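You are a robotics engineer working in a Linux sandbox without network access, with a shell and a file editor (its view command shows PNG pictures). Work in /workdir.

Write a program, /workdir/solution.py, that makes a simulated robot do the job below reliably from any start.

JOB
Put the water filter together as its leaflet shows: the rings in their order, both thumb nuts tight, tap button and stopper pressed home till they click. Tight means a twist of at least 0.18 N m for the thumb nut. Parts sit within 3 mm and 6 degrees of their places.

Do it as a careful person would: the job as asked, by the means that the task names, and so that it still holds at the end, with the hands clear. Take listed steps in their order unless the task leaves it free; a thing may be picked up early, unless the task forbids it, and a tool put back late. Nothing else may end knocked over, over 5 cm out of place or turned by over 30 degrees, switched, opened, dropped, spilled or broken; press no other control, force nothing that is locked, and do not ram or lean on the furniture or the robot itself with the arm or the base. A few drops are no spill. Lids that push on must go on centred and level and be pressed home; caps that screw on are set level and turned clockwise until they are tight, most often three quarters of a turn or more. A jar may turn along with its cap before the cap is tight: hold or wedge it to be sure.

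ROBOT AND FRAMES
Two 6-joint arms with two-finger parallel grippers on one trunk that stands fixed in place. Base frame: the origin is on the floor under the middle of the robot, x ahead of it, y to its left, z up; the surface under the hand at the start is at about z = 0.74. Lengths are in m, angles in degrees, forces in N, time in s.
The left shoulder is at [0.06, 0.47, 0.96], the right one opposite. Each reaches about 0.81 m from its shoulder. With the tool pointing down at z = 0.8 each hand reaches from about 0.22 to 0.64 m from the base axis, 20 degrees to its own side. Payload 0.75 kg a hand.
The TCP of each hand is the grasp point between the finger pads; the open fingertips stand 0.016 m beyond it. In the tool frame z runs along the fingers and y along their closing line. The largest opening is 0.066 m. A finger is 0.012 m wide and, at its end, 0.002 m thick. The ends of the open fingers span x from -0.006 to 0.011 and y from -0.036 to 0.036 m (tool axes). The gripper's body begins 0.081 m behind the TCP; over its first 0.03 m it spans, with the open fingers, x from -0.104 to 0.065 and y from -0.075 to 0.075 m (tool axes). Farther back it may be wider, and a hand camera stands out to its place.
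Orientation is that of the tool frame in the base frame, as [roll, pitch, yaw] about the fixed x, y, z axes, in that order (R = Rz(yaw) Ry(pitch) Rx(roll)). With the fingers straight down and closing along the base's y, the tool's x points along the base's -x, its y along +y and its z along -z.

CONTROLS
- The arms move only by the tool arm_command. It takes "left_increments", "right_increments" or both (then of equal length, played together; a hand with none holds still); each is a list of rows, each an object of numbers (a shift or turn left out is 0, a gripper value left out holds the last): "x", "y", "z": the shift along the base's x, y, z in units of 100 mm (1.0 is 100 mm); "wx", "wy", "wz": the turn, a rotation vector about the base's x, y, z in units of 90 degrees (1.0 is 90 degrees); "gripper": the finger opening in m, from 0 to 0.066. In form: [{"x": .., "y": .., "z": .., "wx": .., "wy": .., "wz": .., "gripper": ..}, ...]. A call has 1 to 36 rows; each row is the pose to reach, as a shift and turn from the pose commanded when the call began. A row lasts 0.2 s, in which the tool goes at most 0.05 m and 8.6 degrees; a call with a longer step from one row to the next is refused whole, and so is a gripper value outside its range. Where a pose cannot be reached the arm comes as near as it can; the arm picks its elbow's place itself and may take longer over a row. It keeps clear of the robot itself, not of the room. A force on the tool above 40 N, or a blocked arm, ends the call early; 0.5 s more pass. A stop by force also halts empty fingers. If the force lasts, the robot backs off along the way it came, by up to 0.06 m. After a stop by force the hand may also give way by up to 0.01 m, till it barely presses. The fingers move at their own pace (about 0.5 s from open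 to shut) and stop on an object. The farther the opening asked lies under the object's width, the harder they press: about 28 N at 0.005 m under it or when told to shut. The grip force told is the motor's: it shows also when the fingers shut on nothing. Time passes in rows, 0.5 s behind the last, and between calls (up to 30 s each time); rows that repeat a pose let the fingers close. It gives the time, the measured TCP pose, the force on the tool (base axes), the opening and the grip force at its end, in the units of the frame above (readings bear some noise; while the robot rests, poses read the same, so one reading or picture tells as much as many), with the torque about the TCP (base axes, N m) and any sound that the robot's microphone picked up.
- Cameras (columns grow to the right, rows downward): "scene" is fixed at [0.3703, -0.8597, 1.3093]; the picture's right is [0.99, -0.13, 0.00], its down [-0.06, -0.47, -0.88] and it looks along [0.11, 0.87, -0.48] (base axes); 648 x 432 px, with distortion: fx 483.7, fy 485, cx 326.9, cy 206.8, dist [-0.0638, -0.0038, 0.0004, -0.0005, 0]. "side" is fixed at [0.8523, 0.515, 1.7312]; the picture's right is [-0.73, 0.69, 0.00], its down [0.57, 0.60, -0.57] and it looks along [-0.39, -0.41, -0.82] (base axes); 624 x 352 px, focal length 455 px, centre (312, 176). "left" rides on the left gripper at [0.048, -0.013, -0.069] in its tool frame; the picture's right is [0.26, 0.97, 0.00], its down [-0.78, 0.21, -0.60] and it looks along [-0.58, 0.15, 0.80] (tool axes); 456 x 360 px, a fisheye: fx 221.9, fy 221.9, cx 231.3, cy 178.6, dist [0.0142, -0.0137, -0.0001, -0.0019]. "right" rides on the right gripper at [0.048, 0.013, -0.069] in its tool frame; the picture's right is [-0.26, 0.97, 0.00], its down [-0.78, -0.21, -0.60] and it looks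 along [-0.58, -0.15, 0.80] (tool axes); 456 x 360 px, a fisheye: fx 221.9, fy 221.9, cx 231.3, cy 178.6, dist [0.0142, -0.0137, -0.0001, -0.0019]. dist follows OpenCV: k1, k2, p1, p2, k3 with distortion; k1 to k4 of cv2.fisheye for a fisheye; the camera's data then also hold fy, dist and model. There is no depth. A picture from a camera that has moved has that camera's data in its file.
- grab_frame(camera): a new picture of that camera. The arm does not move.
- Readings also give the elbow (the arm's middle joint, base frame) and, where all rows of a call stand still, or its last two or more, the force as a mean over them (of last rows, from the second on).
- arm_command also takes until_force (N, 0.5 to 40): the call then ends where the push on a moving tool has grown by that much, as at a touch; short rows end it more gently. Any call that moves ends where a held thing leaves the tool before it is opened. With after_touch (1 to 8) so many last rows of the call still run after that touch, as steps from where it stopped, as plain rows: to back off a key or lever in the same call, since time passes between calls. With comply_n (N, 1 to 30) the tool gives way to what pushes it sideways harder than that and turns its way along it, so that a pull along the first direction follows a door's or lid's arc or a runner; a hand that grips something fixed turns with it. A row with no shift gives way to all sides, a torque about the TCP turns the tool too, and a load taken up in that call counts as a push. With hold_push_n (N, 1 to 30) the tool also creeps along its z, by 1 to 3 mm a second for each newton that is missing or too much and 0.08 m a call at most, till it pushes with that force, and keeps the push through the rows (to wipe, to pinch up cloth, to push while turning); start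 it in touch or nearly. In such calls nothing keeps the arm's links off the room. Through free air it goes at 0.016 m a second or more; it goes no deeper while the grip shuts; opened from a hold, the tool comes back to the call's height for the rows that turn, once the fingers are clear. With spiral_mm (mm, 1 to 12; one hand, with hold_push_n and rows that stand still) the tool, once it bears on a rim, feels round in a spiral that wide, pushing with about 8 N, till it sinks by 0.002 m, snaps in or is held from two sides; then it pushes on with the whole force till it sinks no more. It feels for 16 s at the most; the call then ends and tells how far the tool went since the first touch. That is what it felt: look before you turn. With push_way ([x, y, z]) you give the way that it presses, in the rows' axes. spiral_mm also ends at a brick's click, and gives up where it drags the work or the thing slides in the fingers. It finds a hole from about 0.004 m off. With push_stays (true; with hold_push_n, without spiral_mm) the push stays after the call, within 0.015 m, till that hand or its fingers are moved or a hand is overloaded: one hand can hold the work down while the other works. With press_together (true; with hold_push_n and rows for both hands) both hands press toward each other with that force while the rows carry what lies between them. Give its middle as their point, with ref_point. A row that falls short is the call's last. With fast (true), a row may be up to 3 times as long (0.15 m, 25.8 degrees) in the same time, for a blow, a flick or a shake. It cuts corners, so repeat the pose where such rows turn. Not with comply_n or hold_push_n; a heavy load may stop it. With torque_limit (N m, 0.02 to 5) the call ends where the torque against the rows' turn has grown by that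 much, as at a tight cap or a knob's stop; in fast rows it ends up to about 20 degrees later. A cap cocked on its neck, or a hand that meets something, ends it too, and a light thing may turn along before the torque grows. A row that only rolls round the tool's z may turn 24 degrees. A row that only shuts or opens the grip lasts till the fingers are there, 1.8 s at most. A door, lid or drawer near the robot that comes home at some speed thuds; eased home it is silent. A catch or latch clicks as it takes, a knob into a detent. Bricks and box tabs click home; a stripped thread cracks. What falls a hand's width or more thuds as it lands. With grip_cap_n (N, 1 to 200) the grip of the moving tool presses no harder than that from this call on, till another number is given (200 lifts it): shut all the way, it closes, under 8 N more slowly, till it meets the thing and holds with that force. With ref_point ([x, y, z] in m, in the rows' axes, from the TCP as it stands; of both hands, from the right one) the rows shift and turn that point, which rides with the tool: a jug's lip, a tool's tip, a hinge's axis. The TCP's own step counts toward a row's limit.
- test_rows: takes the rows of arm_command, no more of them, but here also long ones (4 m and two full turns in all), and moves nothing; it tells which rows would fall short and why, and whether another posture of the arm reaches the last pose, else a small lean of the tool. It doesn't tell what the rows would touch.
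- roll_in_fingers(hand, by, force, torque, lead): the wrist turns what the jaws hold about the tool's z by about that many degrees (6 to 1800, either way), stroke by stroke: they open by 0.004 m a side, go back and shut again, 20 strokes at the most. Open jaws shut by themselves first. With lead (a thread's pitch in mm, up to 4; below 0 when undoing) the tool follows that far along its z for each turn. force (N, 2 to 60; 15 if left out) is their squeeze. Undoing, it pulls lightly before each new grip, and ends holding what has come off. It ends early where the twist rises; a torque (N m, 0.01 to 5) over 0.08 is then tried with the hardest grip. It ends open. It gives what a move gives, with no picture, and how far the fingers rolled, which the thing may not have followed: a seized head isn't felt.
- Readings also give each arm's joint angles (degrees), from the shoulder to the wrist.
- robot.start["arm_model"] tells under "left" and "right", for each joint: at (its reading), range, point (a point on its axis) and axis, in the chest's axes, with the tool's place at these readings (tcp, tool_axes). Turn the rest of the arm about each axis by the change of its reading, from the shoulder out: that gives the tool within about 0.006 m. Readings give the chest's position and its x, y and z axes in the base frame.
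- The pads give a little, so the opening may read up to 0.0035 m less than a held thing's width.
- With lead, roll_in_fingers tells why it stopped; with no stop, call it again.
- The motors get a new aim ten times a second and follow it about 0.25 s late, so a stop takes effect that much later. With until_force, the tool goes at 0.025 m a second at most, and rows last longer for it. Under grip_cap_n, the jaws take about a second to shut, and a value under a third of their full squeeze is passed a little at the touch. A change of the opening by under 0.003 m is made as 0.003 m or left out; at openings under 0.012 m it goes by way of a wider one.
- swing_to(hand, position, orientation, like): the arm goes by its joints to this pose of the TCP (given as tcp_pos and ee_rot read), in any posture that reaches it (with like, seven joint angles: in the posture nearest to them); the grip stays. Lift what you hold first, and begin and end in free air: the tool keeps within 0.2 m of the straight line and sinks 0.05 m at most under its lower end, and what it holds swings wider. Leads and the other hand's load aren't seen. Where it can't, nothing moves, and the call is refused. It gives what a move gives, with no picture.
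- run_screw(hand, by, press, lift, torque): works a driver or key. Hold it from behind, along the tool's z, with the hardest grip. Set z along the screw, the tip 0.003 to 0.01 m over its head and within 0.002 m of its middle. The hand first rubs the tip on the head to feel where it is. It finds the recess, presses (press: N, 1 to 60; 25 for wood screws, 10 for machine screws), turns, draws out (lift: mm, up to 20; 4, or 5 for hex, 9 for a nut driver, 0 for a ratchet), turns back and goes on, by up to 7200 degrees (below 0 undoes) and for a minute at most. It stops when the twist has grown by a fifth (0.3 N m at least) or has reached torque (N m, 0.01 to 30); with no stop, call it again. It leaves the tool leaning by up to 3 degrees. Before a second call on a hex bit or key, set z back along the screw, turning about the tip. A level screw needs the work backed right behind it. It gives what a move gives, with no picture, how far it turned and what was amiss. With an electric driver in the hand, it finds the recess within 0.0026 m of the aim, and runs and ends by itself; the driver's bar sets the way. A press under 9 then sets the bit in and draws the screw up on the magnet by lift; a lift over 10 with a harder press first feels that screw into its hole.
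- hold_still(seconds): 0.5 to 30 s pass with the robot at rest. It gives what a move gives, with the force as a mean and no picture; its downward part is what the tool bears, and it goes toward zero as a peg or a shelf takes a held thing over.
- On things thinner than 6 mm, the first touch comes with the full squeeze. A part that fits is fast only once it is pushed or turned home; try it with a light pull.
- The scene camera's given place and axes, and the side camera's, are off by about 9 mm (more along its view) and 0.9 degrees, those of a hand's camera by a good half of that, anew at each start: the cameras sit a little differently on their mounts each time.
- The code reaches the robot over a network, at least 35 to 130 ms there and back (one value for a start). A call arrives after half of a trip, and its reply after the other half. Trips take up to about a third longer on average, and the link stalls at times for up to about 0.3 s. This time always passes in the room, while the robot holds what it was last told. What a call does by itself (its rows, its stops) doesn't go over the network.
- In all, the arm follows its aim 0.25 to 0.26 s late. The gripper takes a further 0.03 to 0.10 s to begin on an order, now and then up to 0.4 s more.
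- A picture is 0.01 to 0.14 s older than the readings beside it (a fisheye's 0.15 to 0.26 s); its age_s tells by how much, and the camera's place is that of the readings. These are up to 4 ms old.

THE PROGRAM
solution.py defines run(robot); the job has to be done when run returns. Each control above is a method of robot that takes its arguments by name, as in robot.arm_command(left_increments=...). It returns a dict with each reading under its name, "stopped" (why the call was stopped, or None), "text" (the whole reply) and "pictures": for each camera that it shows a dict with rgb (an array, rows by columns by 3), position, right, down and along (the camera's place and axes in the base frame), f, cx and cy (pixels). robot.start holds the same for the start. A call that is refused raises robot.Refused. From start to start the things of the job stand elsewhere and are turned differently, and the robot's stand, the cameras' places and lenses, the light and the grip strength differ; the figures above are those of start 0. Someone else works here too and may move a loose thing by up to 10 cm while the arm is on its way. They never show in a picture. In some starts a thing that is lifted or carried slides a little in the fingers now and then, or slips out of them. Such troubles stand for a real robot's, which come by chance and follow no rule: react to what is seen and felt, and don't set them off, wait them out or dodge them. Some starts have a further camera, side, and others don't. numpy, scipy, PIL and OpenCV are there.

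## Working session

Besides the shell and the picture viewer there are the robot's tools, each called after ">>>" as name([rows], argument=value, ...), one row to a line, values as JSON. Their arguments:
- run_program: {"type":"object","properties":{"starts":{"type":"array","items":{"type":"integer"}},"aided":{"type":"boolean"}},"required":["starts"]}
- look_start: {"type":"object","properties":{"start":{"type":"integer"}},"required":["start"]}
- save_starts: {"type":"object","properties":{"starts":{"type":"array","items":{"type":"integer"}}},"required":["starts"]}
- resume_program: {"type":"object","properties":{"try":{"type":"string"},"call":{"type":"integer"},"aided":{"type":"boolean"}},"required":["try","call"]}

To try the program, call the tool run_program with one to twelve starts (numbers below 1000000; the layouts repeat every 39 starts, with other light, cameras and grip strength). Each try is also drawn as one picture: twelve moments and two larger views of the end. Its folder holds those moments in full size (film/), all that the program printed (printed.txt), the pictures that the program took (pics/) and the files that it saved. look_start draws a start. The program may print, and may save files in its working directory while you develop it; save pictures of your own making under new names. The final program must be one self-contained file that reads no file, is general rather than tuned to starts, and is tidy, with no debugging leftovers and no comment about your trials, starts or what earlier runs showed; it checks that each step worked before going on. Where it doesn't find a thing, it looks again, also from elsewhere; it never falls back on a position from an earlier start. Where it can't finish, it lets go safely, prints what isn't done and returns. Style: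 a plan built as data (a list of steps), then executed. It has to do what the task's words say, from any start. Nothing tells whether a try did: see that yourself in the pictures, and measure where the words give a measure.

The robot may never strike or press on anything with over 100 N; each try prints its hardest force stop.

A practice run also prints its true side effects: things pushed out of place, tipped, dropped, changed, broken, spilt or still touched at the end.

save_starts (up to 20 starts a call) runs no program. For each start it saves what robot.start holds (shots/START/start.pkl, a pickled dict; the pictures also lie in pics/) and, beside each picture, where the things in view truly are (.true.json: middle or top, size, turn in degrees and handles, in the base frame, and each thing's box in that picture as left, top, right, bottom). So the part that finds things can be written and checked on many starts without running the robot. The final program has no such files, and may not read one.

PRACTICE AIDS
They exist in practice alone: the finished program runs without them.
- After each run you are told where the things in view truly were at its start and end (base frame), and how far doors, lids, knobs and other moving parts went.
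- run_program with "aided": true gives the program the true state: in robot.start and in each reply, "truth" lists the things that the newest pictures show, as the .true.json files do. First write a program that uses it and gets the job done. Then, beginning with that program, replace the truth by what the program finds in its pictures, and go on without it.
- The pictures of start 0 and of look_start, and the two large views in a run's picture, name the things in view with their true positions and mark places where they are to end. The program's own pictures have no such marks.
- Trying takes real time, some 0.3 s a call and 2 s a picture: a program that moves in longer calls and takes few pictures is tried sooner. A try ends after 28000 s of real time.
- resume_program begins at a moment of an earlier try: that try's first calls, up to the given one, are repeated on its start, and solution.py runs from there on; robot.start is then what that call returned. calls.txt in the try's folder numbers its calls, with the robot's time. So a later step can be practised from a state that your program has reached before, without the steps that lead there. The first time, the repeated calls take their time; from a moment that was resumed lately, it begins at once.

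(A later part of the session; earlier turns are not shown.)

```bash
cd /workdir; ls; wc -l src/*.py exp/log.py; cat mk.sh
```

```text
__pycache__
an1.py
cal1.py
cal2.out
cal2.pkl
cal2.py
cal3.py
cal4.py
cal5.py
cals.json
col1.py
dev.py
dev_fit.py
exp
fing.pkl
fing1.py
fing2.py
fing3.pkl
fing3.py
fing4.py
fing5.py
fing6.py
fr1.py
fr2.py
g1.py
g2.py
lib_dev.py
mk.sh
par.sh
pics
rooms
runs
shots
shp1.pkl
shp1.py
shp2.py
shp3.py
solution.py
src
start0
stiff1.py
stiff2.py
stiff3.py
sv1.py
t1.py
t2.py
t3.py
t4.py
t5.py
t6.py
t7.py
t8.py
v
   110 src/a_geom.py
    90 src/b_kinematics.py
   135 src/c_camera.py
    98 src/d_shapes.py
   199 src/e_fitting.py
   163 src/f_arm.py
   128 src/g_room.py
   211 src/h_grasps.py
   275 src/i_survey.py
    44 src/j_plan.py
   167 src/k_looking.py
   381 src/l_handling.py
    74 exp/log.py
  2075 total
#!/bin/bash
cd /workdir; cat src/*.py exp/log.py "$@" > solution.py; python -m py_compile solution.py
```

```bash
cd /workdir; cat src/a_geom.py src/b_kinematics.py src/c_camera.py src/d_shapes.py
```

```text
import math
from dataclasses import dataclass, field, replace

import cv2
import numpy as np
from scipy.linalg import block_diag
from scipy.ndimage import map_coordinates, maximum_filter
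from scipy.optimize import minimize
from scipy.signal import fftconvolve
from scipy.sparse.csgraph import dijkstra
from scipy.spatial import ConvexHull, cKDTree
from scipy.spatial.transform import Rotation

# ---------------------------------------------------------------- geometry

UP = np.array([0.0, 0.0, 1.0])
CORNERS = 0.012 * np.array([[1, 0, 0], [-1, 0, 0], [0, 1, 0], [0, -1, 0]])
HANDS = ("left", "right")
rad, deg = math.radians, math.degrees
norm = np.linalg.norm


def unit(v):
    return np.asarray(v, float) / max(norm(v), 1e-12)


def turn(vector):
    """Rotation matrix of a rotation vector."""
    return cv2.Rodrigues(np.asarray(vector, float))[0]


def turn_vector(matrix):
    return Rotation.from_matrix(matrix).as_rotvec()


def turn_onto(a, b):
    """The smallest rotation that takes direction a to direction b."""
    axis = np.cross(a, b)
    if norm(axis) < 1e-9:
        axis = np.cross(a, [1.0, 0.0, 0.0] if abs(a[0]) < 0.9 else [0.0, 1.0, 0.0])
    return turn(unit(axis) * angle_between(a, b))


def angle_between(a, b):
    return math.atan2(norm(np.cross(a, b)), float(np.dot(a, b)))


def skew(v):
    return np.array([[0.0, -v[2], v[1]], [v[2], 0.0, -v[0]], [-v[1], v[0], 0.0]])


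def pose(position=(0.0, 0.0, 0.0), rotation=None):
    T = np.eye(4)
    T[:3, 3] = position
    if rotation is not None:
        T[:3, :3] = rotation
    return T


def inverse(T):
    return pose(-T[:3, :3].T @ T[:3, 3], T[:3, :3].T)


def carry(T, points):
    """Points given in frame T, expressed in the outer frame; for many frames, one set of points for each."""
    return np.asarray(points, float) @ np.swapaxes(T[..., :3, :3], -1, -2) + (T[:3, 3] if T.ndim == 2 else T[:, None, :3, 3])


def shifted(T, shift):
    T = T.copy()
    T[..., :3, 3] += shift
    return T


def spun(angle):
    return pose(rotation=turn(angle * UP))


def nudged(T, step):
    """T moved by a small shift and turn, both given in its own axes."""
    return T @ pose(step[:3], turn(step[3:]))


def difference(A, B):
    """The step, in the axes of A, that takes A to B."""
    D = inverse(A) @ B
    return np.r_[D[:3, 3], turn_vector(D[:3, :3])]


def adjoint(T):
    """Maps a step in the axes of T to the same motion as a step in the outer frame."""
    A = np.zeros((6, 6))
    A[:3, :3] = A[3:, 3:] = T[:3, :3]
    A[:3, 3:] = skew(T[:3, 3]) @ T[:3, :3]
    return A


def turned_about(T, point, vector):
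    R = turn(vector)
    return pose(point + R @ (T[:3, 3] - point), R @ T[:3, :3])


def slanted(tilt, heading):
    return turn(heading * UP) @ turn([0, rad(tilt), 0]) @ UP


def tilt_of(T):
    return deg(angle_between(T[:3, 2], UP))


# ---------------------------------------------------------------- arm kinematics

UPPER_ARM = np.array([0.0596, 0.0, 0.3])
FOREARM, WRIST_TO_TCP = 0.3, 0.1997
LINKS = np.array([[0, 0, 0], [0, 0, 0], UPPER_ARM, [0, 0, 0], [0, 0, FOREARM], [0, 0, 0]], float)
JOINT_AXES = (2, 1, 1, 2, 1, 2)


def joint_frames(angles):
    """The frames after each joint and that of the tool, from the shoulder; for one posture or many."""
    angles = np.asarray(angles, float)
    frames, T = [], np.eye(4)
    for joint, axis in enumerate(JOINT_AXES):
        a, b = (axis + 1) % 3, (axis + 2) % 3
        step = np.tile(pose(LINKS[joint]), angles.shape[:-1] + (1, 1))
        step[..., a, a] = step[..., b, b] = np.cos(angles[..., joint])
        step[..., b, a] = np.sin(angles[..., joint])
        step[..., a, b] = -step[..., b, a]
        T = T @ step
        frames.append(T)
    return frames + [T @ pose(WRIST_TO_TCP * UP)]


def jacobian(angles):
    """Shift and turn of the tool, in the shoulder's axes, for each joint's turn."""
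    *frames, tool = joint_frames(angles)
    axes = np.array([T[:3, axis] for T, axis in zip(frames, JOINT_AXES)])
    origins = np.array([T[:3, 3] for T in frames])
    return np.hstack([np.cross(axes, tool[:3, 3] - origins), axes]).T


def joint_angles(T):
    """The posture (elbow up, wrist bent forward) for tool poses from the shoulder; NaN beyond reach."""
    wrist = T[..., :3, 3] - WRIST_TO_TCP * T[..., :3, 2]
    upper, crank = norm(UPPER_ARM), math.atan2(UPPER_ARM[0], UPPER_ARM[2])
    bend = ((wrist ** 2).sum(-1) - upper ** 2 - FOREARM ** 2) / (2 * upper * FOREARM)
    bend = np.arccos(np.where(abs(bend) < 1, bend, np.nan))
    lean = (np.arctan2(np.hypot(wrist[..., 0], wrist[..., 1]), wrist[..., 2])
            - np.arctan2(FOREARM * np.sin(bend), upper + FOREARM * np.cos(bend)))
    arm = [np.arctan2(wrist[..., 1], wrist[..., 0]), lean - crank, bend + crank]
    forearm = joint_frames(np.stack(arm + [np.zeros_like(bend)] * 3, -1))[2]
    M = np.swapaxes(forearm[..., :3, :3], -1, -2) @ T[..., :3, :3]
    return np.stack(arm + [np.arctan2(M[..., 1, 2], M[..., 0, 2]), np.arccos(np.clip(M[..., 2, 2], -1, 1)),
                           np.arctan2(M[..., 2, 1], -M[..., 2, 0])], -1)


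def comfort(angles):
    """How far postures stay from the joints' ends, a stretched elbow and a straight wrist; below 0 they are barred."""
    low, high = np.radians([[-120, -95, 21, -150, 14, -168], [120, 69.5, 168, 150, 122, 168]])
    return np.nan_to_num(np.minimum(angles - low, high - angles).min(-1), nan=-1.0)


class Calibration:
    """How an arm truly stands for its readings: joint offsets, then shoulder and camera mount errors."""

    def __init__(self, shoulder, mount):
        self.shoulder, self.read_mount = pose(shoulder), mount
        self.errors, self.expected = np.zeros(18), np.zeros(18)
        self.spread = np.repeat([0.015, 0.05, 0.003, 0.007, 4e-4, 0.002], 3)

    def root(self):
        return nudged(self.shoulder, self.errors[6:12])

    def mount(self):
        return nudged(self.read_mount, self.errors[12:])

    def frames(self, angles):
        root = self.root()
        return [root @ T for T in joint_frames(angles + self.errors[:6])]

    def tool(self, angles):
        return self.frames(angles)[-1]

    def angles(self, tool):
        return joint_angles(inverse(self.root()) @ tool) - self.errors[:6]

    def read_tool(self, angles):
        return self.shoulder @ joint_frames(angles)[-1]

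    def read_angles(self, tool):
        return joint_angles(inverse(self.shoulder) @ tool)

    def camera_slopes(self, angles):
        """Derivative of the camera's pose, as a step in its own axes, by the errors."""
        true = angles + self.errors[:6]
        tool, mount = joint_frames(true)[-1], self.mount()
        joints = adjoint(inverse(mount)) @ np.kron(np.eye(2), tool[:3, :3].T) @ jacobian(true)
        return np.hstack([joints, adjoint(inverse(tool @ mount)), np.eye(6)])


# ---------------------------------------------------------------- cameras

# A finger in the tool frame, y counted outward from its pad: three outline edges, and two convex blocks.
FINGER_EDGES = 1e-3 * np.array([[[8.3, 2.9, 13.5], [13.8, 15.0, -14.6]],
                                [[5.3, 0.1, 15.9], [-0.1, 0.0, 15.6]],
                                [[-2.7, 0.2, 13.3], [-23.2, 6.1, -42.2]]])
FINGER_BLOCKS = [1e-3 * np.array(corners) for corners in (
    [[7.4, 0, 16], [-1.9, 0, 15.6], [7.8, 1.9, 16], [-1.9, 1.9, 15.6], [-28.2, 7.6, -57], [-28.2, 27, -42],
     [19.7, 27, -42], [21.5, 8, -57], [-28.2, 8, -80], [-28.2, 27, -80], [21, 27, -80], [21, 8, -80]],
    [[x, y, z] for y in (6, 27) for x, z in ((15, -38), (25, -45), (29, -52), (28, -60), (21, -68), (10, -60))])]
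FINGER_PLANES = [np.unique(ConvexHull(corners).equations.round(6), axis=0) for corners in FINGER_BLOCKS]

COLOURS = {
    "blue": lambda r, g, b: ((b - r) / b - 0.05) / 0.2,
    "red": lambda r, g, b: np.minimum(((r - g) / r - 0.08) / 0.1, ((b - g) / r + 0.12) / 0.08),
    "yellow": lambda r, g, b: ((g - b - 1.2 * (r - g).clip(0)) / g - 0.15) / 0.15,
    "black": lambda r, g, b: np.minimum((150 - r) / 40, (0.35 - abs(r - b) / r) / 0.1),
    "white": lambda r, g, b: np.minimum((b - 80) / 40, (0.3 - abs(r - b) / r) / 0.15),
}
TINTS = ("blue", "red", "yellow", "black")


class Picture:
    """One picture with its lens. Points are in the camera's own frame."""

    def __init__(self, data):
        self.rgb = np.asarray(data["rgb"], np.uint8)
        self.height, self.width = self.rgb.shape[:2]
        self.focal = np.array([data["f"], data.get("fy", data["f"])], float)
        self.centre = np.array([data["cx"], data["cy"]], float)
        self.fisheye = data.get("model") == "fisheye"
        self.dist = np.asarray(data.get("dist", np.zeros(5)), float)
        axes = np.column_stack([data["right"], data["down"], data["along"]])
        self.read_pose = pose(data["position"], Rotation.from_matrix(axes).as_matrix())
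        self.smooth = cv2.GaussianBlur(self.rgb.astype(np.float32), (0, 0), 0.7)
        self.likenesses = {}

    def project(self, P):
        P = np.asarray(P, float)
        k = self.dist
        if self.fisheye:
            r = np.hypot(P[..., 0], P[..., 1]) + 1e-12
            a = np.minimum(np.arctan2(r, P[..., 2]), 1.35)
            s = a * a
            xy = P[..., :2] * (a * (1 + s * (k[0] + s * (k[1] + s * (k[2] + s * k[3])))) / r)[..., None]
        else:
            x, y = np.moveaxis(np.clip(P[..., :2] / np.maximum(P[..., 2:], 1e-6), -1.1, 1.1), -1, 0)
            s = x * x + y * y
            gain = 1 + s * (k[0] + s * (k[1] + s * k[4]))
            xy = np.stack([x * gain + 2 * k[2] * x * y + k[3] * (s + 2 * x * x),
                           y * gain + k[2] * (s + 2 * y * y) + 2 * k[3] * x * y], -1)
        return xy * self.focal + self.centre

    def rays(self, pixels):
        pixels = np.asarray(pixels, float).reshape(-1, 1, 2)
        K = np.array([[self.focal[0], 0, self.centre[0]], [0, self.focal[1], self.centre[1]], [0, 0, 1]])
        undistort = cv2.fisheye.undistortPoints if self.fisheye else cv2.undistortPoints
        xy = undistort(pixels, K, self.dist).reshape(-1, 2)
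        rays = np.column_stack([xy, np.ones(len(xy))])
        return rays / norm(rays, axis=1, keepdims=True)

    def slopes(self, P):
        """Derivative of the pixel by the point, as an array [point, pixel axis, space axis]."""
        steps = 1e-5 * np.eye(3)[:, None]
        return np.moveaxis(self.project(P + steps) - self.project(P), 0, -1) / 1e-5

    def contains(self, pixels, margin=3):
        inside = np.all((pixels > margin) & (pixels < [self.width - margin, self.height - margin]), axis=-1)
        return inside & ((not self.fisheye) | (norm(pixels - self.centre, axis=-1) < 1.06 * self.focal[0] - margin))

    def sample(self, pixels, image=None):
        image = self.smooth if image is None else image
        return cv2.remap(image, pixels.astype(np.float32), None, cv2.INTER_LINEAR, borderMode=cv2.BORDER_REPLICATE)

    def likeness(self, colour):
        """For each pixel, from 0 to 1, how much it looks like a part of this colour."""
        if colour not in self.likenesses:
            self.likenesses[colour] = COLOURS[colour](*np.moveaxis(self.smooth + 8, -1, 0)).clip(0, 1).astype(np.float32)
        return self.likenesses[colour]


def behind_fingers(eye, points, opening, margin=0.001):
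    """Which points (tool frame) a finger hides from the eye."""
    hidden = np.zeros(len(points), bool)
    for side in (1, -1):
        start, end = (p * [1, side, 1] - [0, opening / 2, 0] for p in (eye, points))
        for planes in FINGER_PLANES:
            outside = planes[:, :3] @ start + planes[:, 3] - margin
            rate = (end - start) @ planes[:, :3].T + 1e-12
            crossing = -outside / rate
            enter = np.where(rate < 0, crossing, 0).max(1)
            hidden |= enter < np.where(rate > 0, crossing, 1).min(1).clip(max=1)
    return hidden


def finger_outline(picture, mount, opening):
    """Points along the fingers' outline in the tool frame, and the outward normals of their pixels."""
    points, normals = [], []
    for side in (1, -1):
        for (start, end), count, sense in zip(FINGER_EDGES, (14, 7, 21), (1, -1, -1)):
            line = (np.linspace(start, end, count) + [0, opening / 2, 0]) * [1, side, 1]
            tangent = np.gradient(picture.project(carry(inverse(mount), line)), axis=0)
            points.append(line)
            normals.append(tangent[:, ::-1] * [1, -1] * side * sense / norm(tangent, axis=1, keepdims=True))
    return np.vstack(points), np.vstack(normals)


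def mount_from_fingers(pictures, mount, opening):
    """The camera's true pose in the tool frame, from the dark outline of the fingers in its pictures."""
    picture, given = pictures[0], mount
    shade = np.mean([np.log(each.smooth[..., 0] + 15) for each in pictures], axis=0)
    points, normals = finger_outline(picture, mount, opening)
    across = normals * picture.focal / norm(points - mount[:3, 3], axis=1, keepdims=True)
    for step, count in ((0.002, 9), (0.001, 5), (0.0005, 4)):
        shifts = step * (np.indices((2 * count + 1,) * 3).reshape(3, -1).T - count)
        pixels = picture.project((points - mount[:3, 3] - shifts[:, None]) @ mount[:3, :3])
        rise = picture.sample(pixels + step * across, shade) - picture.sample(pixels - step * across, shade)
        near_tips = rise.clip(0, 0.7).reshape(len(shifts), 2, 6, 7)[:, :, :4].mean(3)
        mount = shifted(mount, shifts[np.log(near_tips + 0.03).sum((1, 2)).argmax()])
    shade = np.mean([each.smooth[..., 0] for each in pictures], axis=0)
    along = np.arange(-2.5, 2.6, 0.25)
    stiffness = np.diag([0.0] * 3 + [0.007 ** -2] * 3)
    for _ in range(5):
        P = carry(inverse(mount), points)
        rise = np.diff(picture.sample(picture.project(P)[:, None] + normals[:, None] * along[:, None], shade)).clip(0)
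        peak = (rise - 0.6 * rise.max(1, keepdims=True)).clip(0) + 1e-9
        offset = peak @ (along[1:] - 0.125) / peak.sum(1)
        weight = (rise.max(1) / 3).clip(0, 1) / (1 + (offset / 0.7) ** 2)
        push = np.einsum("ni,nij->nj", normals, picture.slopes(P))
        J = -np.hstack([push, np.cross(P, push)])
        mount = nudged(mount, np.linalg.solve((J.T * weight) @ J + stiffness,
                                              J.T @ (weight * offset) + stiffness @ difference(mount, given)))
    return mount


# ---------------------------------------------------------------- shapes

TABLE, BOARD = 0.740, 0.752


class Kind:
    """A sort of part, made of upright tubes: inner and outer radius, bottom, top, x, y (mm).

    The grip is given by its width, its height and its distance from the axis."""

    def __init__(self, name, colour, tubes, grip=(0, 0, 0), glass=(), count=2, two_faced=False):
        self.name, self.colour, self.count, self.two_faced = name, colour, count, two_faced
        self.solids = 1e-3 * np.array([list(tube) + [0] * (6 - len(tube)) for tube in [*tubes, *glass]], float)
        self.tubes = self.solids[:len(tubes)]
        self.width, self.grip_height, self.grip_radius = 1e-3 * np.array(grip)
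        self.radius = self.tubes[:, 1].max()
        self.bottom, self.top = self.tubes[:, 2].min(), self.tubes[:, 3].max()
        self.extent = math.hypot(self.radius, max(self.top, -self.bottom))
        self.rims = self._rims()

    def _rims(self):
        """Points along all circular edges: place, tangent, outward direction, spacing."""
        rows = []
        for inner, outer, low, high, x, y in self.tubes:
            for radius, outward in ((outer, 1), (inner, -1)) if inner else ((outer, 1),):
                count = int(np.clip(radius / 0.0005, 12, 96))
                angle = (np.arange(count) + 0.5) * 2 * math.pi / count
                spoke = np.column_stack([np.cos(angle), np.sin(angle), np.zeros(count)])
                for z, upward in ((low, -1), (high, 1)):
                    rows.append(np.column_stack([radius * spoke + [x, y, z], np.cross(UP, spoke),
                                                 outward * spoke + upward * UP,
                                                 np.full(count, radius * 2 * math.pi / count)]))
        rows = np.vstack(rows)
        beside = 2e-4 * rows[:, 6:9] * [1, 1, -1]
        return rows[np.minimum(self.distance(rows[:, :3] + beside, self.tubes), self.distance(rows[:, :3] - beside, self.tubes)) > 0]

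    def edges(self, eye):
        """The rims and the side outlines that can be seen from the eye, in the same form."""
        rows = [self.rims]
        for _, outer, low, high, x, y in self.tubes:
            distance, count = math.hypot(eye[0] - x, eye[1] - y), min(int((high - low) / 0.003), 24)
            for side in (-1, 1) if distance > outer and count else ():
                angle = math.atan2(eye[1] - y, eye[0] - x) + side * math.acos(outer / distance)
                c, s, step = math.cos(angle), math.sin(angle), (high - low) / count
                rows.append(np.array([[x + outer * c, y + outer * s, low + (i + 0.5) * step, 0, 0, 1, c, s, 0, step]
                                      for i in range(count)]))
        rows = np.vstack(rows)
        return rows[self.depth(eye, rows[:, :3] + 3e-4 * rows[:, 6:9]) < 1e-5]

    def depth(self, eye, points, beyond=0.0):
        """How far the lines from the eye to the points, and so much beyond, run inside the body."""
        inner, outer, low, high = self.tubes.T[:4]
        way = points - eye
        length = norm(way, axis=1, keepdims=True)
        way = way / length + 1e-12
        first, second = (low - eye[2]) / way[:, 2:], (high - eye[2]) / way[:, 2:]
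        enter, leave = np.minimum(first, second).clip(0), np.minimum(np.maximum(first, second), length + beyond)
        offset = eye[:2] - self.tubes[:, 4:]
        flat = (way[:, :2] ** 2).sum(1, keepdims=True)
        nearest = -(way[:, :2] @ offset.T) / flat
        total = 0.0
        for radius, sign in ((outer, 1), (inner, -1)):
            half = np.sqrt((nearest ** 2 - ((offset ** 2).sum(1) - radius ** 2) / flat).clip(0))
            total = total + sign * (np.minimum(leave, nearest + half) - np.maximum(enter, nearest - half)).clip(0)
        return total.sum(1)

    def distance(self, points, tubes=None):
        """Distance of points from the body; negative inside."""
        inner, outer, low, high, x, y = (self.solids if tubes is None else tubes).T
        radius, z = np.hypot(points[..., :1] - x, points[..., 1:2] - y), points[..., 2:]
        across, along = np.maximum(radius - outer, np.where(inner > 0, inner - radius, -1)), np.maximum(low - z, z - high)
        return (np.hypot(across.clip(0), along.clip(0)) + np.maximum(across, along).clip(max=0)).min(-1)


RODS = Kind("rods", None, [(0, 3.8, 133.4, 219.2, 0, 39), (0, 3.8, 133.4, 219.2, 0, -39)])
TAP = Kind("tap", None, [(0, 11, 39, 62.4, 116.1), (0, 3.3, 62.4, 75, 116.1)])
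BASE = Kind("base", None, [(0, 87.7, 0, 38), (0, 85, 38, 124.4), (0, 88.1, 124.4, 133.4), (78.3, 78.9, 133.4, 143),
                           *1e3 * RODS.tubes, *1e3 * TAP.tubes], glass=[(0, 13, 22, 60, 100)], count=1)
BUTTON = Kind("tap button", "red", [(3.8, 13.3, -9, 3), (0, 13.3, 3, 9)], grip=(26, 1, 0), count=1)
SEAT = Kind("rubber seat", "blue", [(5.5, 28, -4.5, 4.5)], grip=(56, 2, 0), two_faced=True)
MINERAL = Kind("mineral ring", "red", [(5.5, 20, -9, 9)], grip=(40, 0, 0), two_faced=True)
CARBON = Kind("carbon ring", "black", [(5.5, 19.8, -9, 9)], grip=(40, 0, 0), two_faced=True)
SAND = Kind("sand ring", "yellow", [(5.5, 20, -9, 9)], grip=(40, 0, 0), two_faced=True)
CANDLE = Kind("ceramic candle", "white", [(22, 26.6, -31, 30), (4, 22, 25, 30)], grip=(54, 14, 0))
NUT = Kind("thumb nut", "blue", [(3.9, 9, -8, -4), (3.9, 14.3, -4, 8)], grip=(29, 1, 0))
TANK = Kind("upper tank", None, [(81.7, 86.4, -52.5, -42), (82, 86.4, 40, 52)], grip=(5, 36, 84),
            glass=[(82, 86, -42, 40)], count=1, two_faced=True)
LID = Kind("tank lid", None, [(0, 79, -17, -8), (0, 88.1, -8, -5), (14.3, 18.3, -5, 17)], grip=(37, 6, 0), count=1)
STOPPER = Kind("filler stopper", "blue", [(0, 13, -12.5, -2), (0, 19, -2, 12)], grip=(38, 6, 0), count=1)
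KINDS = (BASE, BUTTON, SEAT, MINERAL, CARBON, SAND, CANDLE, NUT, TANK, LID, STOPPER)


def lying(kind, place, axis, ground):
    """The pose of a part at a place, with its axis along a direction and its lowest point on the ground."""
    rotation = turn_onto(UP, axis)
    return pose([*place[:2], ground - (kind.rims[:, :3] @ rotation[2]).min()], rotation)
```

```bash
cd /workdir; cat src/e_fitting.py src/f_arm.py
```

```text
# ---------------------------------------------------------------- fitting shapes to pictures

FLAT = np.array([0.02, 0.02, 1e-4, 2e-4, 2e-4, 1e-4])
STANDING = np.array([0.02, 0.02, 1e-4, 1e-4, 1e-4, 0.1])
LOOSE = np.array([0.02, 0.02, 0.02, 0.3, 0.3, 1e-4])
NEARLY = np.array([0.003, 0.003, 0.0015, 0.03, 0.03, 1e-4])
GRIPPED = np.array([0.004, 0.0015, 0.004, 0.06, 0.15, 1e-4])
FIXED = np.full(6, 1e-5)


@dataclass(eq=False)
class Thing:
    """A part, with its pose in the room (in the tool frame while held) and how sure that is, in its own axes."""
    kind: Kind
    pose: np.ndarray
    spread: np.ndarray = field(default_factory=FLAT.copy)
    holder: Calibration = None

    @property
    def place(self):
        return self.pose[:3, 3]

    @property
    def axis(self):
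        return self.pose[:3, 2]


@dataclass(eq=False)
class View:
    """A picture, where it was taken from, and the error found in that."""
    picture: Picture
    calibration: Calibration = None
    angles: np.ndarray = None
    opening: float = 0.0
    slack: float = 1.0
    error: np.ndarray = field(default_factory=lambda: np.zeros(6))
    known: tuple = (None, None)

    def camera(self):
        state = self.error.tobytes() + self.calibration.errors.tobytes()
        if self.known[0] != state:
            self.known = state, nudged(self.calibration.tool(self.angles) @ self.calibration.mount(), self.error)
        return self.known[1]

    def tool(self):
        return self.camera() @ inverse(self.calibration.mount())

    def stiffness(self):
        """Inverse covariance of the camera's error: mostly play in the arm's joints."""
        spread = np.diag(np.r_[[5e-4] * 3, [0.001] * 3] ** 2)
        if self.calibration:
            play = self.calibration.camera_slopes(self.angles)[:, :6] * np.r_[[0.0015] * 3, [0.003] * 3]
            spread = spread + play @ play.T
        return np.linalg.inv(spread * self.slack ** 2)

    def locate(self, thing, camera):
        """The thing's pose in the camera's frame."""
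        return inverse(thing.holder.mount() if thing.holder else camera) @ thing.pose

    def sees(self, points, others, camera):
        """Which points (camera frame) lie in the picture, clear of the fingers and of other things."""
        seen = self.picture.contains(self.picture.project(points))
        if self.calibration and seen.any():
            mount = self.calibration.mount()
            seen &= ~behind_fingers(mount[:3, 3], carry(mount, points), self.opening)
        ways = points / norm(points, axis=1, keepdims=True)
        for other in others if seen.any() else ():
            if other.holder in (None, self.calibration):
                T = self.locate(other, camera)
                if (norm(T[:3, 3]) ** 2 - (ways @ T[:3, 3]) ** 2).min() < other.kind.extent ** 2:
                    seen &= other.kind.depth(inverse(T)[:3, 3], carry(inverse(T), points)) < 5e-4
        return seen


@dataclass
class Edges:
    """Points on a thing's edges as one view should show them."""
    pixels: np.ndarray
    normals: np.ndarray
    slopes: np.ndarray
    share: np.ndarray
    outline: np.ndarray
    points: np.ndarray


def expected_edges(view, thing, others=()):
    camera, picture = view.camera(), view.picture
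    T = view.locate(thing, camera)
    if thing.holder not in (None, view.calibration) or angle_between(T[:3, 3], UP) > 1.1 + thing.kind.extent / norm(T[:3, 3]):
        return None
    eye = inverse(T)[:3, 3]
    rows = thing.kind.edges(eye)
    if len(rows):
        rows = rows[view.sees(carry(T, rows[:, :3]), [other for other in others if other is not thing], camera)]
    if len(rows) < 6:
        return None
    points, outward = rows[:, :3], rows[:, 6:9]
    seen = carry(T, points)
    slopes = picture.slopes(seen) @ T[:3, :3]
    tangents = np.einsum("nij,nj->ni", slopes, rows[:, 3:6])
    stretch = norm(tangents, axis=1) + 1e-9
    normals = tangents[:, ::-1] * [1, -1] / stretch[:, None]
    normals *= np.where(np.einsum("ni,nij,nj->n", normals, slopes, outward) < 0, -1, 1)[:, None]
    push = np.einsum("ni,nij->nj", normals, slopes)
    return Edges(picture.project(seen), normals, np.hstack([push, np.cross(points, push)]),
                 (stretch * rows[:, 9] / 4).clip(max=1), thing.kind.depth(eye, points + 3e-4 * outward, 1.0) < 1e-5, points)


def contrast(change):
    """Strength of a change in colour; hue counts for more than brightness."""
    grey = change.mean(-1)
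    return np.sqrt(0.5 * grey ** 2 + 1.5 * ((change - grey[..., None]) ** 2).sum(-1))


def nearest_edges(picture, edges, reach, colour=None):
    """Offset to the likeliest edge across each expected point, and how much it counts."""
    along = np.arange(-reach - 1, reach + 1.01, 0.5)
    line = edges.pixels[:, None] + edges.normals[:, None] * along[:, None]
    sideways = (edges.normals[:, ::-1] * [1, -1])[:, None]
    profile = sum(picture.sample(line + step * sideways) for step in (-1, 0, 1)) / 3
    strength, along = contrast(profile[:, 2:] - profile[:, :-2]), along[1:-1]
    before, peak, after = strength[:, :-2], strength[:, 1:-1], strength[:, 2:]
    merit = np.sqrt(peak) * np.exp(-0.5 * (along[1:-1] / reach) ** 2) * ((peak >= before) & (peak > after))
    if colour not in (None, "white"):
        inside, outside = (picture.sample(line[:, 2:-2] + step * edges.normals[:, None], picture.likeness(colour))
                           for step in (-2, 2))
        merit *= np.where(edges.outline[:, None], 0.3 + (inside - outside).clip(0), 0.3 + inside)
    best = np.arange(len(merit)), merit.argmax(1)
    before, peak, after = before[best], peak[best], after[best]
    offset = along[1:-1][best[1]] + 0.25 * ((before - after) / (before - 2 * peak + after - 1e-9)).clip(-2, 2)
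    return offset, ((peak - 2.5) / 8).clip(0, 1) * (merit[best] > 0) * edges.share


def adjust(views, things, reaches=(5, 3, 2, 2), others=(), cameras=False, calibrations=()):
    """Moves things, and if asked the cameras and calibrations, till the things' edges lie on those in the pictures."""
    free_views = list(views) if cameras else []
    blocks = [*things, *free_views, *calibrations]
    ends = np.cumsum([18 if isinstance(block, Calibration) else 6 for block in blocks])
    slots = {id(block): np.arange(start, end) for block, start, end in zip(blocks, np.r_[0, ends], ends)}
    expected = [thing.pose for thing in things]
    prior = block_diag(*[np.diag(thing.spread ** -2.0) for thing in things], *[view.stiffness() for view in free_views],
                       *[np.diag(arm.spread ** -2.0) for arm in calibrations])
    for reach in reaches:
        pull = prior @ np.concatenate([difference(thing.pose, start) for thing, start in zip(things, expected)]
                                      + [-view.error for view in free_views]
                                      + [arm.expected - arm.errors for arm in calibrations])
        terms = []
        for view in views:
            camera = view.camera()
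            moves, index = (np.eye(6), slots[id(view)]) if cameras else (np.zeros((6, 0)), np.arange(0))
            if view.calibration in calibrations:
                moves = np.hstack([moves, view.calibration.camera_slopes(view.angles)])
                index = np.r_[index, slots[id(view.calibration)]]
            for thing in things:
                edges = expected_edges(view, thing, dict.fromkeys([*things, *others]))
                if edges:
                    seen_from = 0 * moves if thing.holder else -adjoint(inverse(view.locate(thing, camera))) @ moves
                    terms.append((np.r_[slots[id(thing)], index], edges.slopes @ np.hstack([np.eye(6), seen_from]),
                                  edges.outline, *nearest_edges(view.picture, edges, reach, thing.kind.colour)))
        step = np.zeros(ends[-1])
        for scale in (reach, reach / 2, max(reach / 4, 0.6)):
            H, b = prior.copy(), pull.copy()
            for index, J, outline, offset, weight in terms:
                weight = weight / (1 + ((offset - J @ step[index]) / scale) ** 2)
                # An outline may look a little too wide or narrow all round, through blur and glare.
                widen = weight * outline
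                weighted = J.T * weight - np.outer(J.T @ widen, widen) / (widen.sum() + 0.25 ** -2)
                H[np.ix_(index, index)] += weighted @ J
                b[index] += weighted @ offset
            step = np.linalg.solve(H, b)
        for thing in things:
            thing.pose = nudged(thing.pose, step[slots[id(thing)]])
        for view in free_views:
            view.error = view.error + step[slots[id(view)]]
        for arm in calibrations:
            arm.errors = arm.errors + step[slots[id(arm)]]


def agreement(views, thing, others=()):
    """The share of a thing's expected edges that the views show."""
    found, total = 0.0, 4.0
    for view in views:
        edges = expected_edges(view, thing, others)
        if edges:
            tolerance = max(1.0, 7e-4 * np.median(norm(edges.slopes[:, :3], axis=1)))
            offset, weight = nearest_edges(view.picture, edges, round(2 * tolerance), thing.kind.colour)
            found, total = found + weight @ np.exp(-(offset / tolerance) ** 2), total + edges.share.sum()
    return found / total


def colouring(views, thing, others=()):
    """How much of its colour a thing shows along the inside of its edges."""
    found, total = 0.0, 4.0
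    for view in views:
        edges = expected_edges(view, thing, others)
        if edges:
            inside = view.picture.sample((edges.pixels - 1.5 * edges.normals)[None], view.picture.likeness(thing.kind.colour))
            found, total = found + inside[0] @ edges.share, total + edges.share.sum()
    return found / total
# ---------------------------------------------------------------- moving an arm

WIDE_OPEN = 0.066
# The joints are springs with dry friction that grows with their load.
LINK_WEIGHTS = (16.0, 10.0, 4.0)
SAG = np.radians([0.0, 0.205, 0.18, 0.55, 0.45, 0.0])
GIVE = np.radians([0.44, 0.205, 0.18, 0.9, 0.8, 2.8])
STICTION = np.radians([0.26, 0.11, 0.11, 0.1, 0.08, 0.27])
DRAG = np.radians([0.0, 0.1, 0.1, 0.0, 0.0, 0.0])


class Trouble(Exception):
    """A step did not work out."""


class Stopped(Trouble):
    """A move ended early."""


def sag_and_friction(angles, push=(0.0, 0.0, 0.0)):
    """How far a command has to lead each joint to bear the arm and a push at the tool, and how much more to move it."""
    *frames, tool = joint_frames(angles)
    ends = [T[:3, 3] for T in (frames[1], frames[2], frames[4], tool)]
    levers = [weight * (end - start) for weight, start, end in zip(LINK_WEIGHTS, ends, ends[1:])]
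    weight = np.array([T[:3, axis] @ np.cross(sum(levers[first:], np.zeros(3)), UP)
                       for T, axis, first in zip(frames, JOINT_AXES, (0, 0, 1, 2, 2, 3))])
    load = np.dot(push, jacobian(angles)[:3])
    return SAG * weight + GIVE * load, STICTION + DRAG * abs(weight + load)


def straight_path(start, goal, step, turn_step=5.0):
    """Evenly spaced poses on the line from start (left out) to goal."""
    shift, vector = goal[:3, 3] - start[:3, 3], turn_vector(goal[:3, :3] @ start[:3, :3].T)
    count = max(1, math.ceil(norm(shift) / step), math.ceil(deg(norm(vector)) / turn_step))
    return np.array([pose(start[:3, 3] + part * shift, turn(part * vector) @ start[:3, :3])
                     for part in np.arange(1, count + 1) / count])


def joint_path(postures, step=0.03, turn_step=6.5):
    """Postures along the joints' straight way through the given ones (the first left out), a row apart."""
    path = []
    for start, end in zip(postures, postures[1:]):
        tools = joint_frames(np.linspace(start, end, 9))[-1]
        shift = norm(np.diff(tools[:, :3, 3], axis=0), axis=1).max()
        swing = Rotation.from_matrix(tools[1:, :3, :3] @ np.swapaxes(tools[:-1, :3, :3], 1, 2)).magnitude().max()
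        count = math.ceil(max(8 * shift / step, deg(8 * swing) / turn_step, deg(abs(end - start).max()) / 10, 1e-3))
        path.extend(np.linspace(start, end, count + 1)[1:])


class Arm:
    """One arm, moved in true poses. It keeps track of its command (the aim) and of how far that leads each joint."""

    def __init__(self, robot, name):
        self.robot, self.name = robot, name
        start = robot.start
        shoulder = np.add(start["chest position"], start["arm_model"][name]["point"][1])
        mount = inverse(self.read_pose(start)) @ Picture(start["pictures"][name]).read_pose
        self.calibration = Calibration(shoulder, mount)
        self.held, self.snaps = None, 0
        self.note(start)
        self.lead = sag_and_friction(self.angles)[0]
        self.aim = self.calibration.read_tool(self.angles + self.lead)
        self.aim_checks = 0

    def read_pose(self, reply):
        rotation = Rotation.from_euler("xyz", reply[self.name + "_ee_rot"], degrees=True)
        return pose(reply[self.name + "_tcp_pos"], rotation.as_matrix())

    def note(self, reply):
        self.reply = reply
        self.angles = self.calibration.read_angles(self.read_pose(reply))
        self.opening = reply[self.name + "_opening"]
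        self.snaps += "snap" in str(reply.get("heard"))

    @property
    def tool(self):
        return self.calibration.tool(self.angles)

    def send(self, aims, grip=None, **options):
        """Plays aims as rows."""
        rows = []
        for T in np.vstack([straight_path(start, end, 0.045, 8.5) for start, end in zip([self.aim, *aims], aims)]):
            shift, vector = T[:3, 3] - self.aim[:3, 3], turn_vector(T[:3, :3] @ self.aim[:3, :3].T)
            rows.append(dict(zip(("x", "y", "z", "wx", "wy", "wz"), np.r_[shift / 0.1, vector / rad(90)].round(6).tolist())))
            if grip is not None:
                rows[-1]["gripper"] = float(np.clip(grip, 0, WIDE_OPEN))
        self.note(self.robot.arm_command(**{self.name + "_increments": rows}, **options))
        self.aim = aims[-1]
        if self.reply["stopped"]:
            self.aim, self.aim_checks, self.lead = self.read_pose(self.reply), 1, np.zeros(6)
            raise Stopped(f"the {self.name} arm was stopped: {self.reply['stopped']}")

    def follow(self, postures, grip=None, push=(0.0, 0.0, 0.0), free=True, **options):
        """Goes through the postures, leading each joint by its sag and friction."""
        if comfort(postures).min() < -rad(7):
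            raise Trouble(f"the {self.name} arm cannot go that way")
        last, run = self.angles, np.zeros(6)
        for batch in np.array_split(postures, math.ceil(len(postures) / 28)):
            aims = []
            for posture in batch:
                sag, friction = sag_and_friction(posture, push)
                self.lead = (self.lead + 12 * (posture - last)).clip(sag - friction, sag + friction)
                run = np.where(run * (posture - last) < 0, 0, run) + posture - last
                aims.append(self.calibration.read_tool(posture + self.lead))
                last = posture
            self.send(aims + aims[-1:] * 2, grip, **options)
        if free:
            self.check_aim(last + self.lead, abs(run) > rad(1.5))

    def check_aim(self, aimed, sliding):
        """Corrects the aim as it is believed to stand, by where the joints have come to rest in free air."""
        sag, friction = sag_and_friction(self.angles)
        lead = np.where(sliding, self.lead, (aimed - self.angles).clip(sag - friction, sag + friction))
        step = difference(self.aim, self.calibration.read_tool(self.angles + lead))
        self.aim_checks = 1 if norm(step[:3]) > 0.006 else min(self.aim_checks + 1, 4)
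        self.aim = nudged(self.aim, step / self.aim_checks)

    def go_straight(self, goal, step=0.015, **options):
        self.follow(self.calibration.angles(straight_path(self.tool, goal, step)), **options)

    def home_in(self, goal, point, back=UP, aside=0.009, tolerance=6e-4, tries=8):
        """Brings a point of the tool to where it is in the goal pose, arriving from the same side each time."""
        away = 0.016 * back + aside * unit(np.cross(UP, goal[:3, 3] - self.calibration.shoulder[:3, 3]))
        poses = [*straight_path(self.tool, shifted(goal, 0.7 * away), 0.01), *straight_path(shifted(goal, 0.7 * away), goal, 0.004)]
        self.follow(self.calibration.angles(np.array(poses)))
        for count in range(tries):
            miss = carry(goal, point) - carry(self.tool, point)
            if norm(miss - 0.75 * (miss @ back) * back) < tolerance * (1 + 0.1 * count):
                break
            aim = self.aim
            self.send([shifted(aim, miss * max(0.7 - 0.2 * count, 0.3) + part * away) for part in (1, 1, 0.7, 0.45, 0.2, 0, 0, 0)])
            self.aim = aim

    def creep(self, force=3.0, rows=8):
        """Creeps down till the tool pushes with the force, for so many rows. Tells how far it went."""
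        before, start = self.angles, self.tool[2, 3]
        self.send([self.aim] * rows, hold_push_n=force, push_way=[0, 0, -1])
        sag, friction = sag_and_friction(self.angles, -force * UP)
        self.lead = (self.lead + 12 * (self.angles - before)).clip(sag - friction, sag + friction)
        self.aim, self.aim_checks = shifted(self.aim, UP * (self.calibration.read_tool(self.angles + self.lead) - self.aim)[2, 3]), 1
        return start - self.tool[2, 3]

    def lower(self, height):
        """Creeps down till the tool is at a height or comes to rest on something. Tells how far above that height it is."""
        for _ in range(8):
            if self.creep() < 0.004 or self.tool[2, 3] < height + 0.001:
                break
        return self.tool[2, 3] - height

    def relax(self):
        """Takes back any push, so that the tool stays where it is when the fingers open."""
        self.lead = sag_and_friction(self.angles)[0]
        self.send([self.calibration.read_tool(self.angles + self.lead)] * 2)

        self.send([self.aim] * 3, opening)

    def look(self):
        picture = Picture(self.robot.grab_frame(camera=self.name)["pictures"][self.name])
        return View(picture, self.calibration, self.angles, self.opening)
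```

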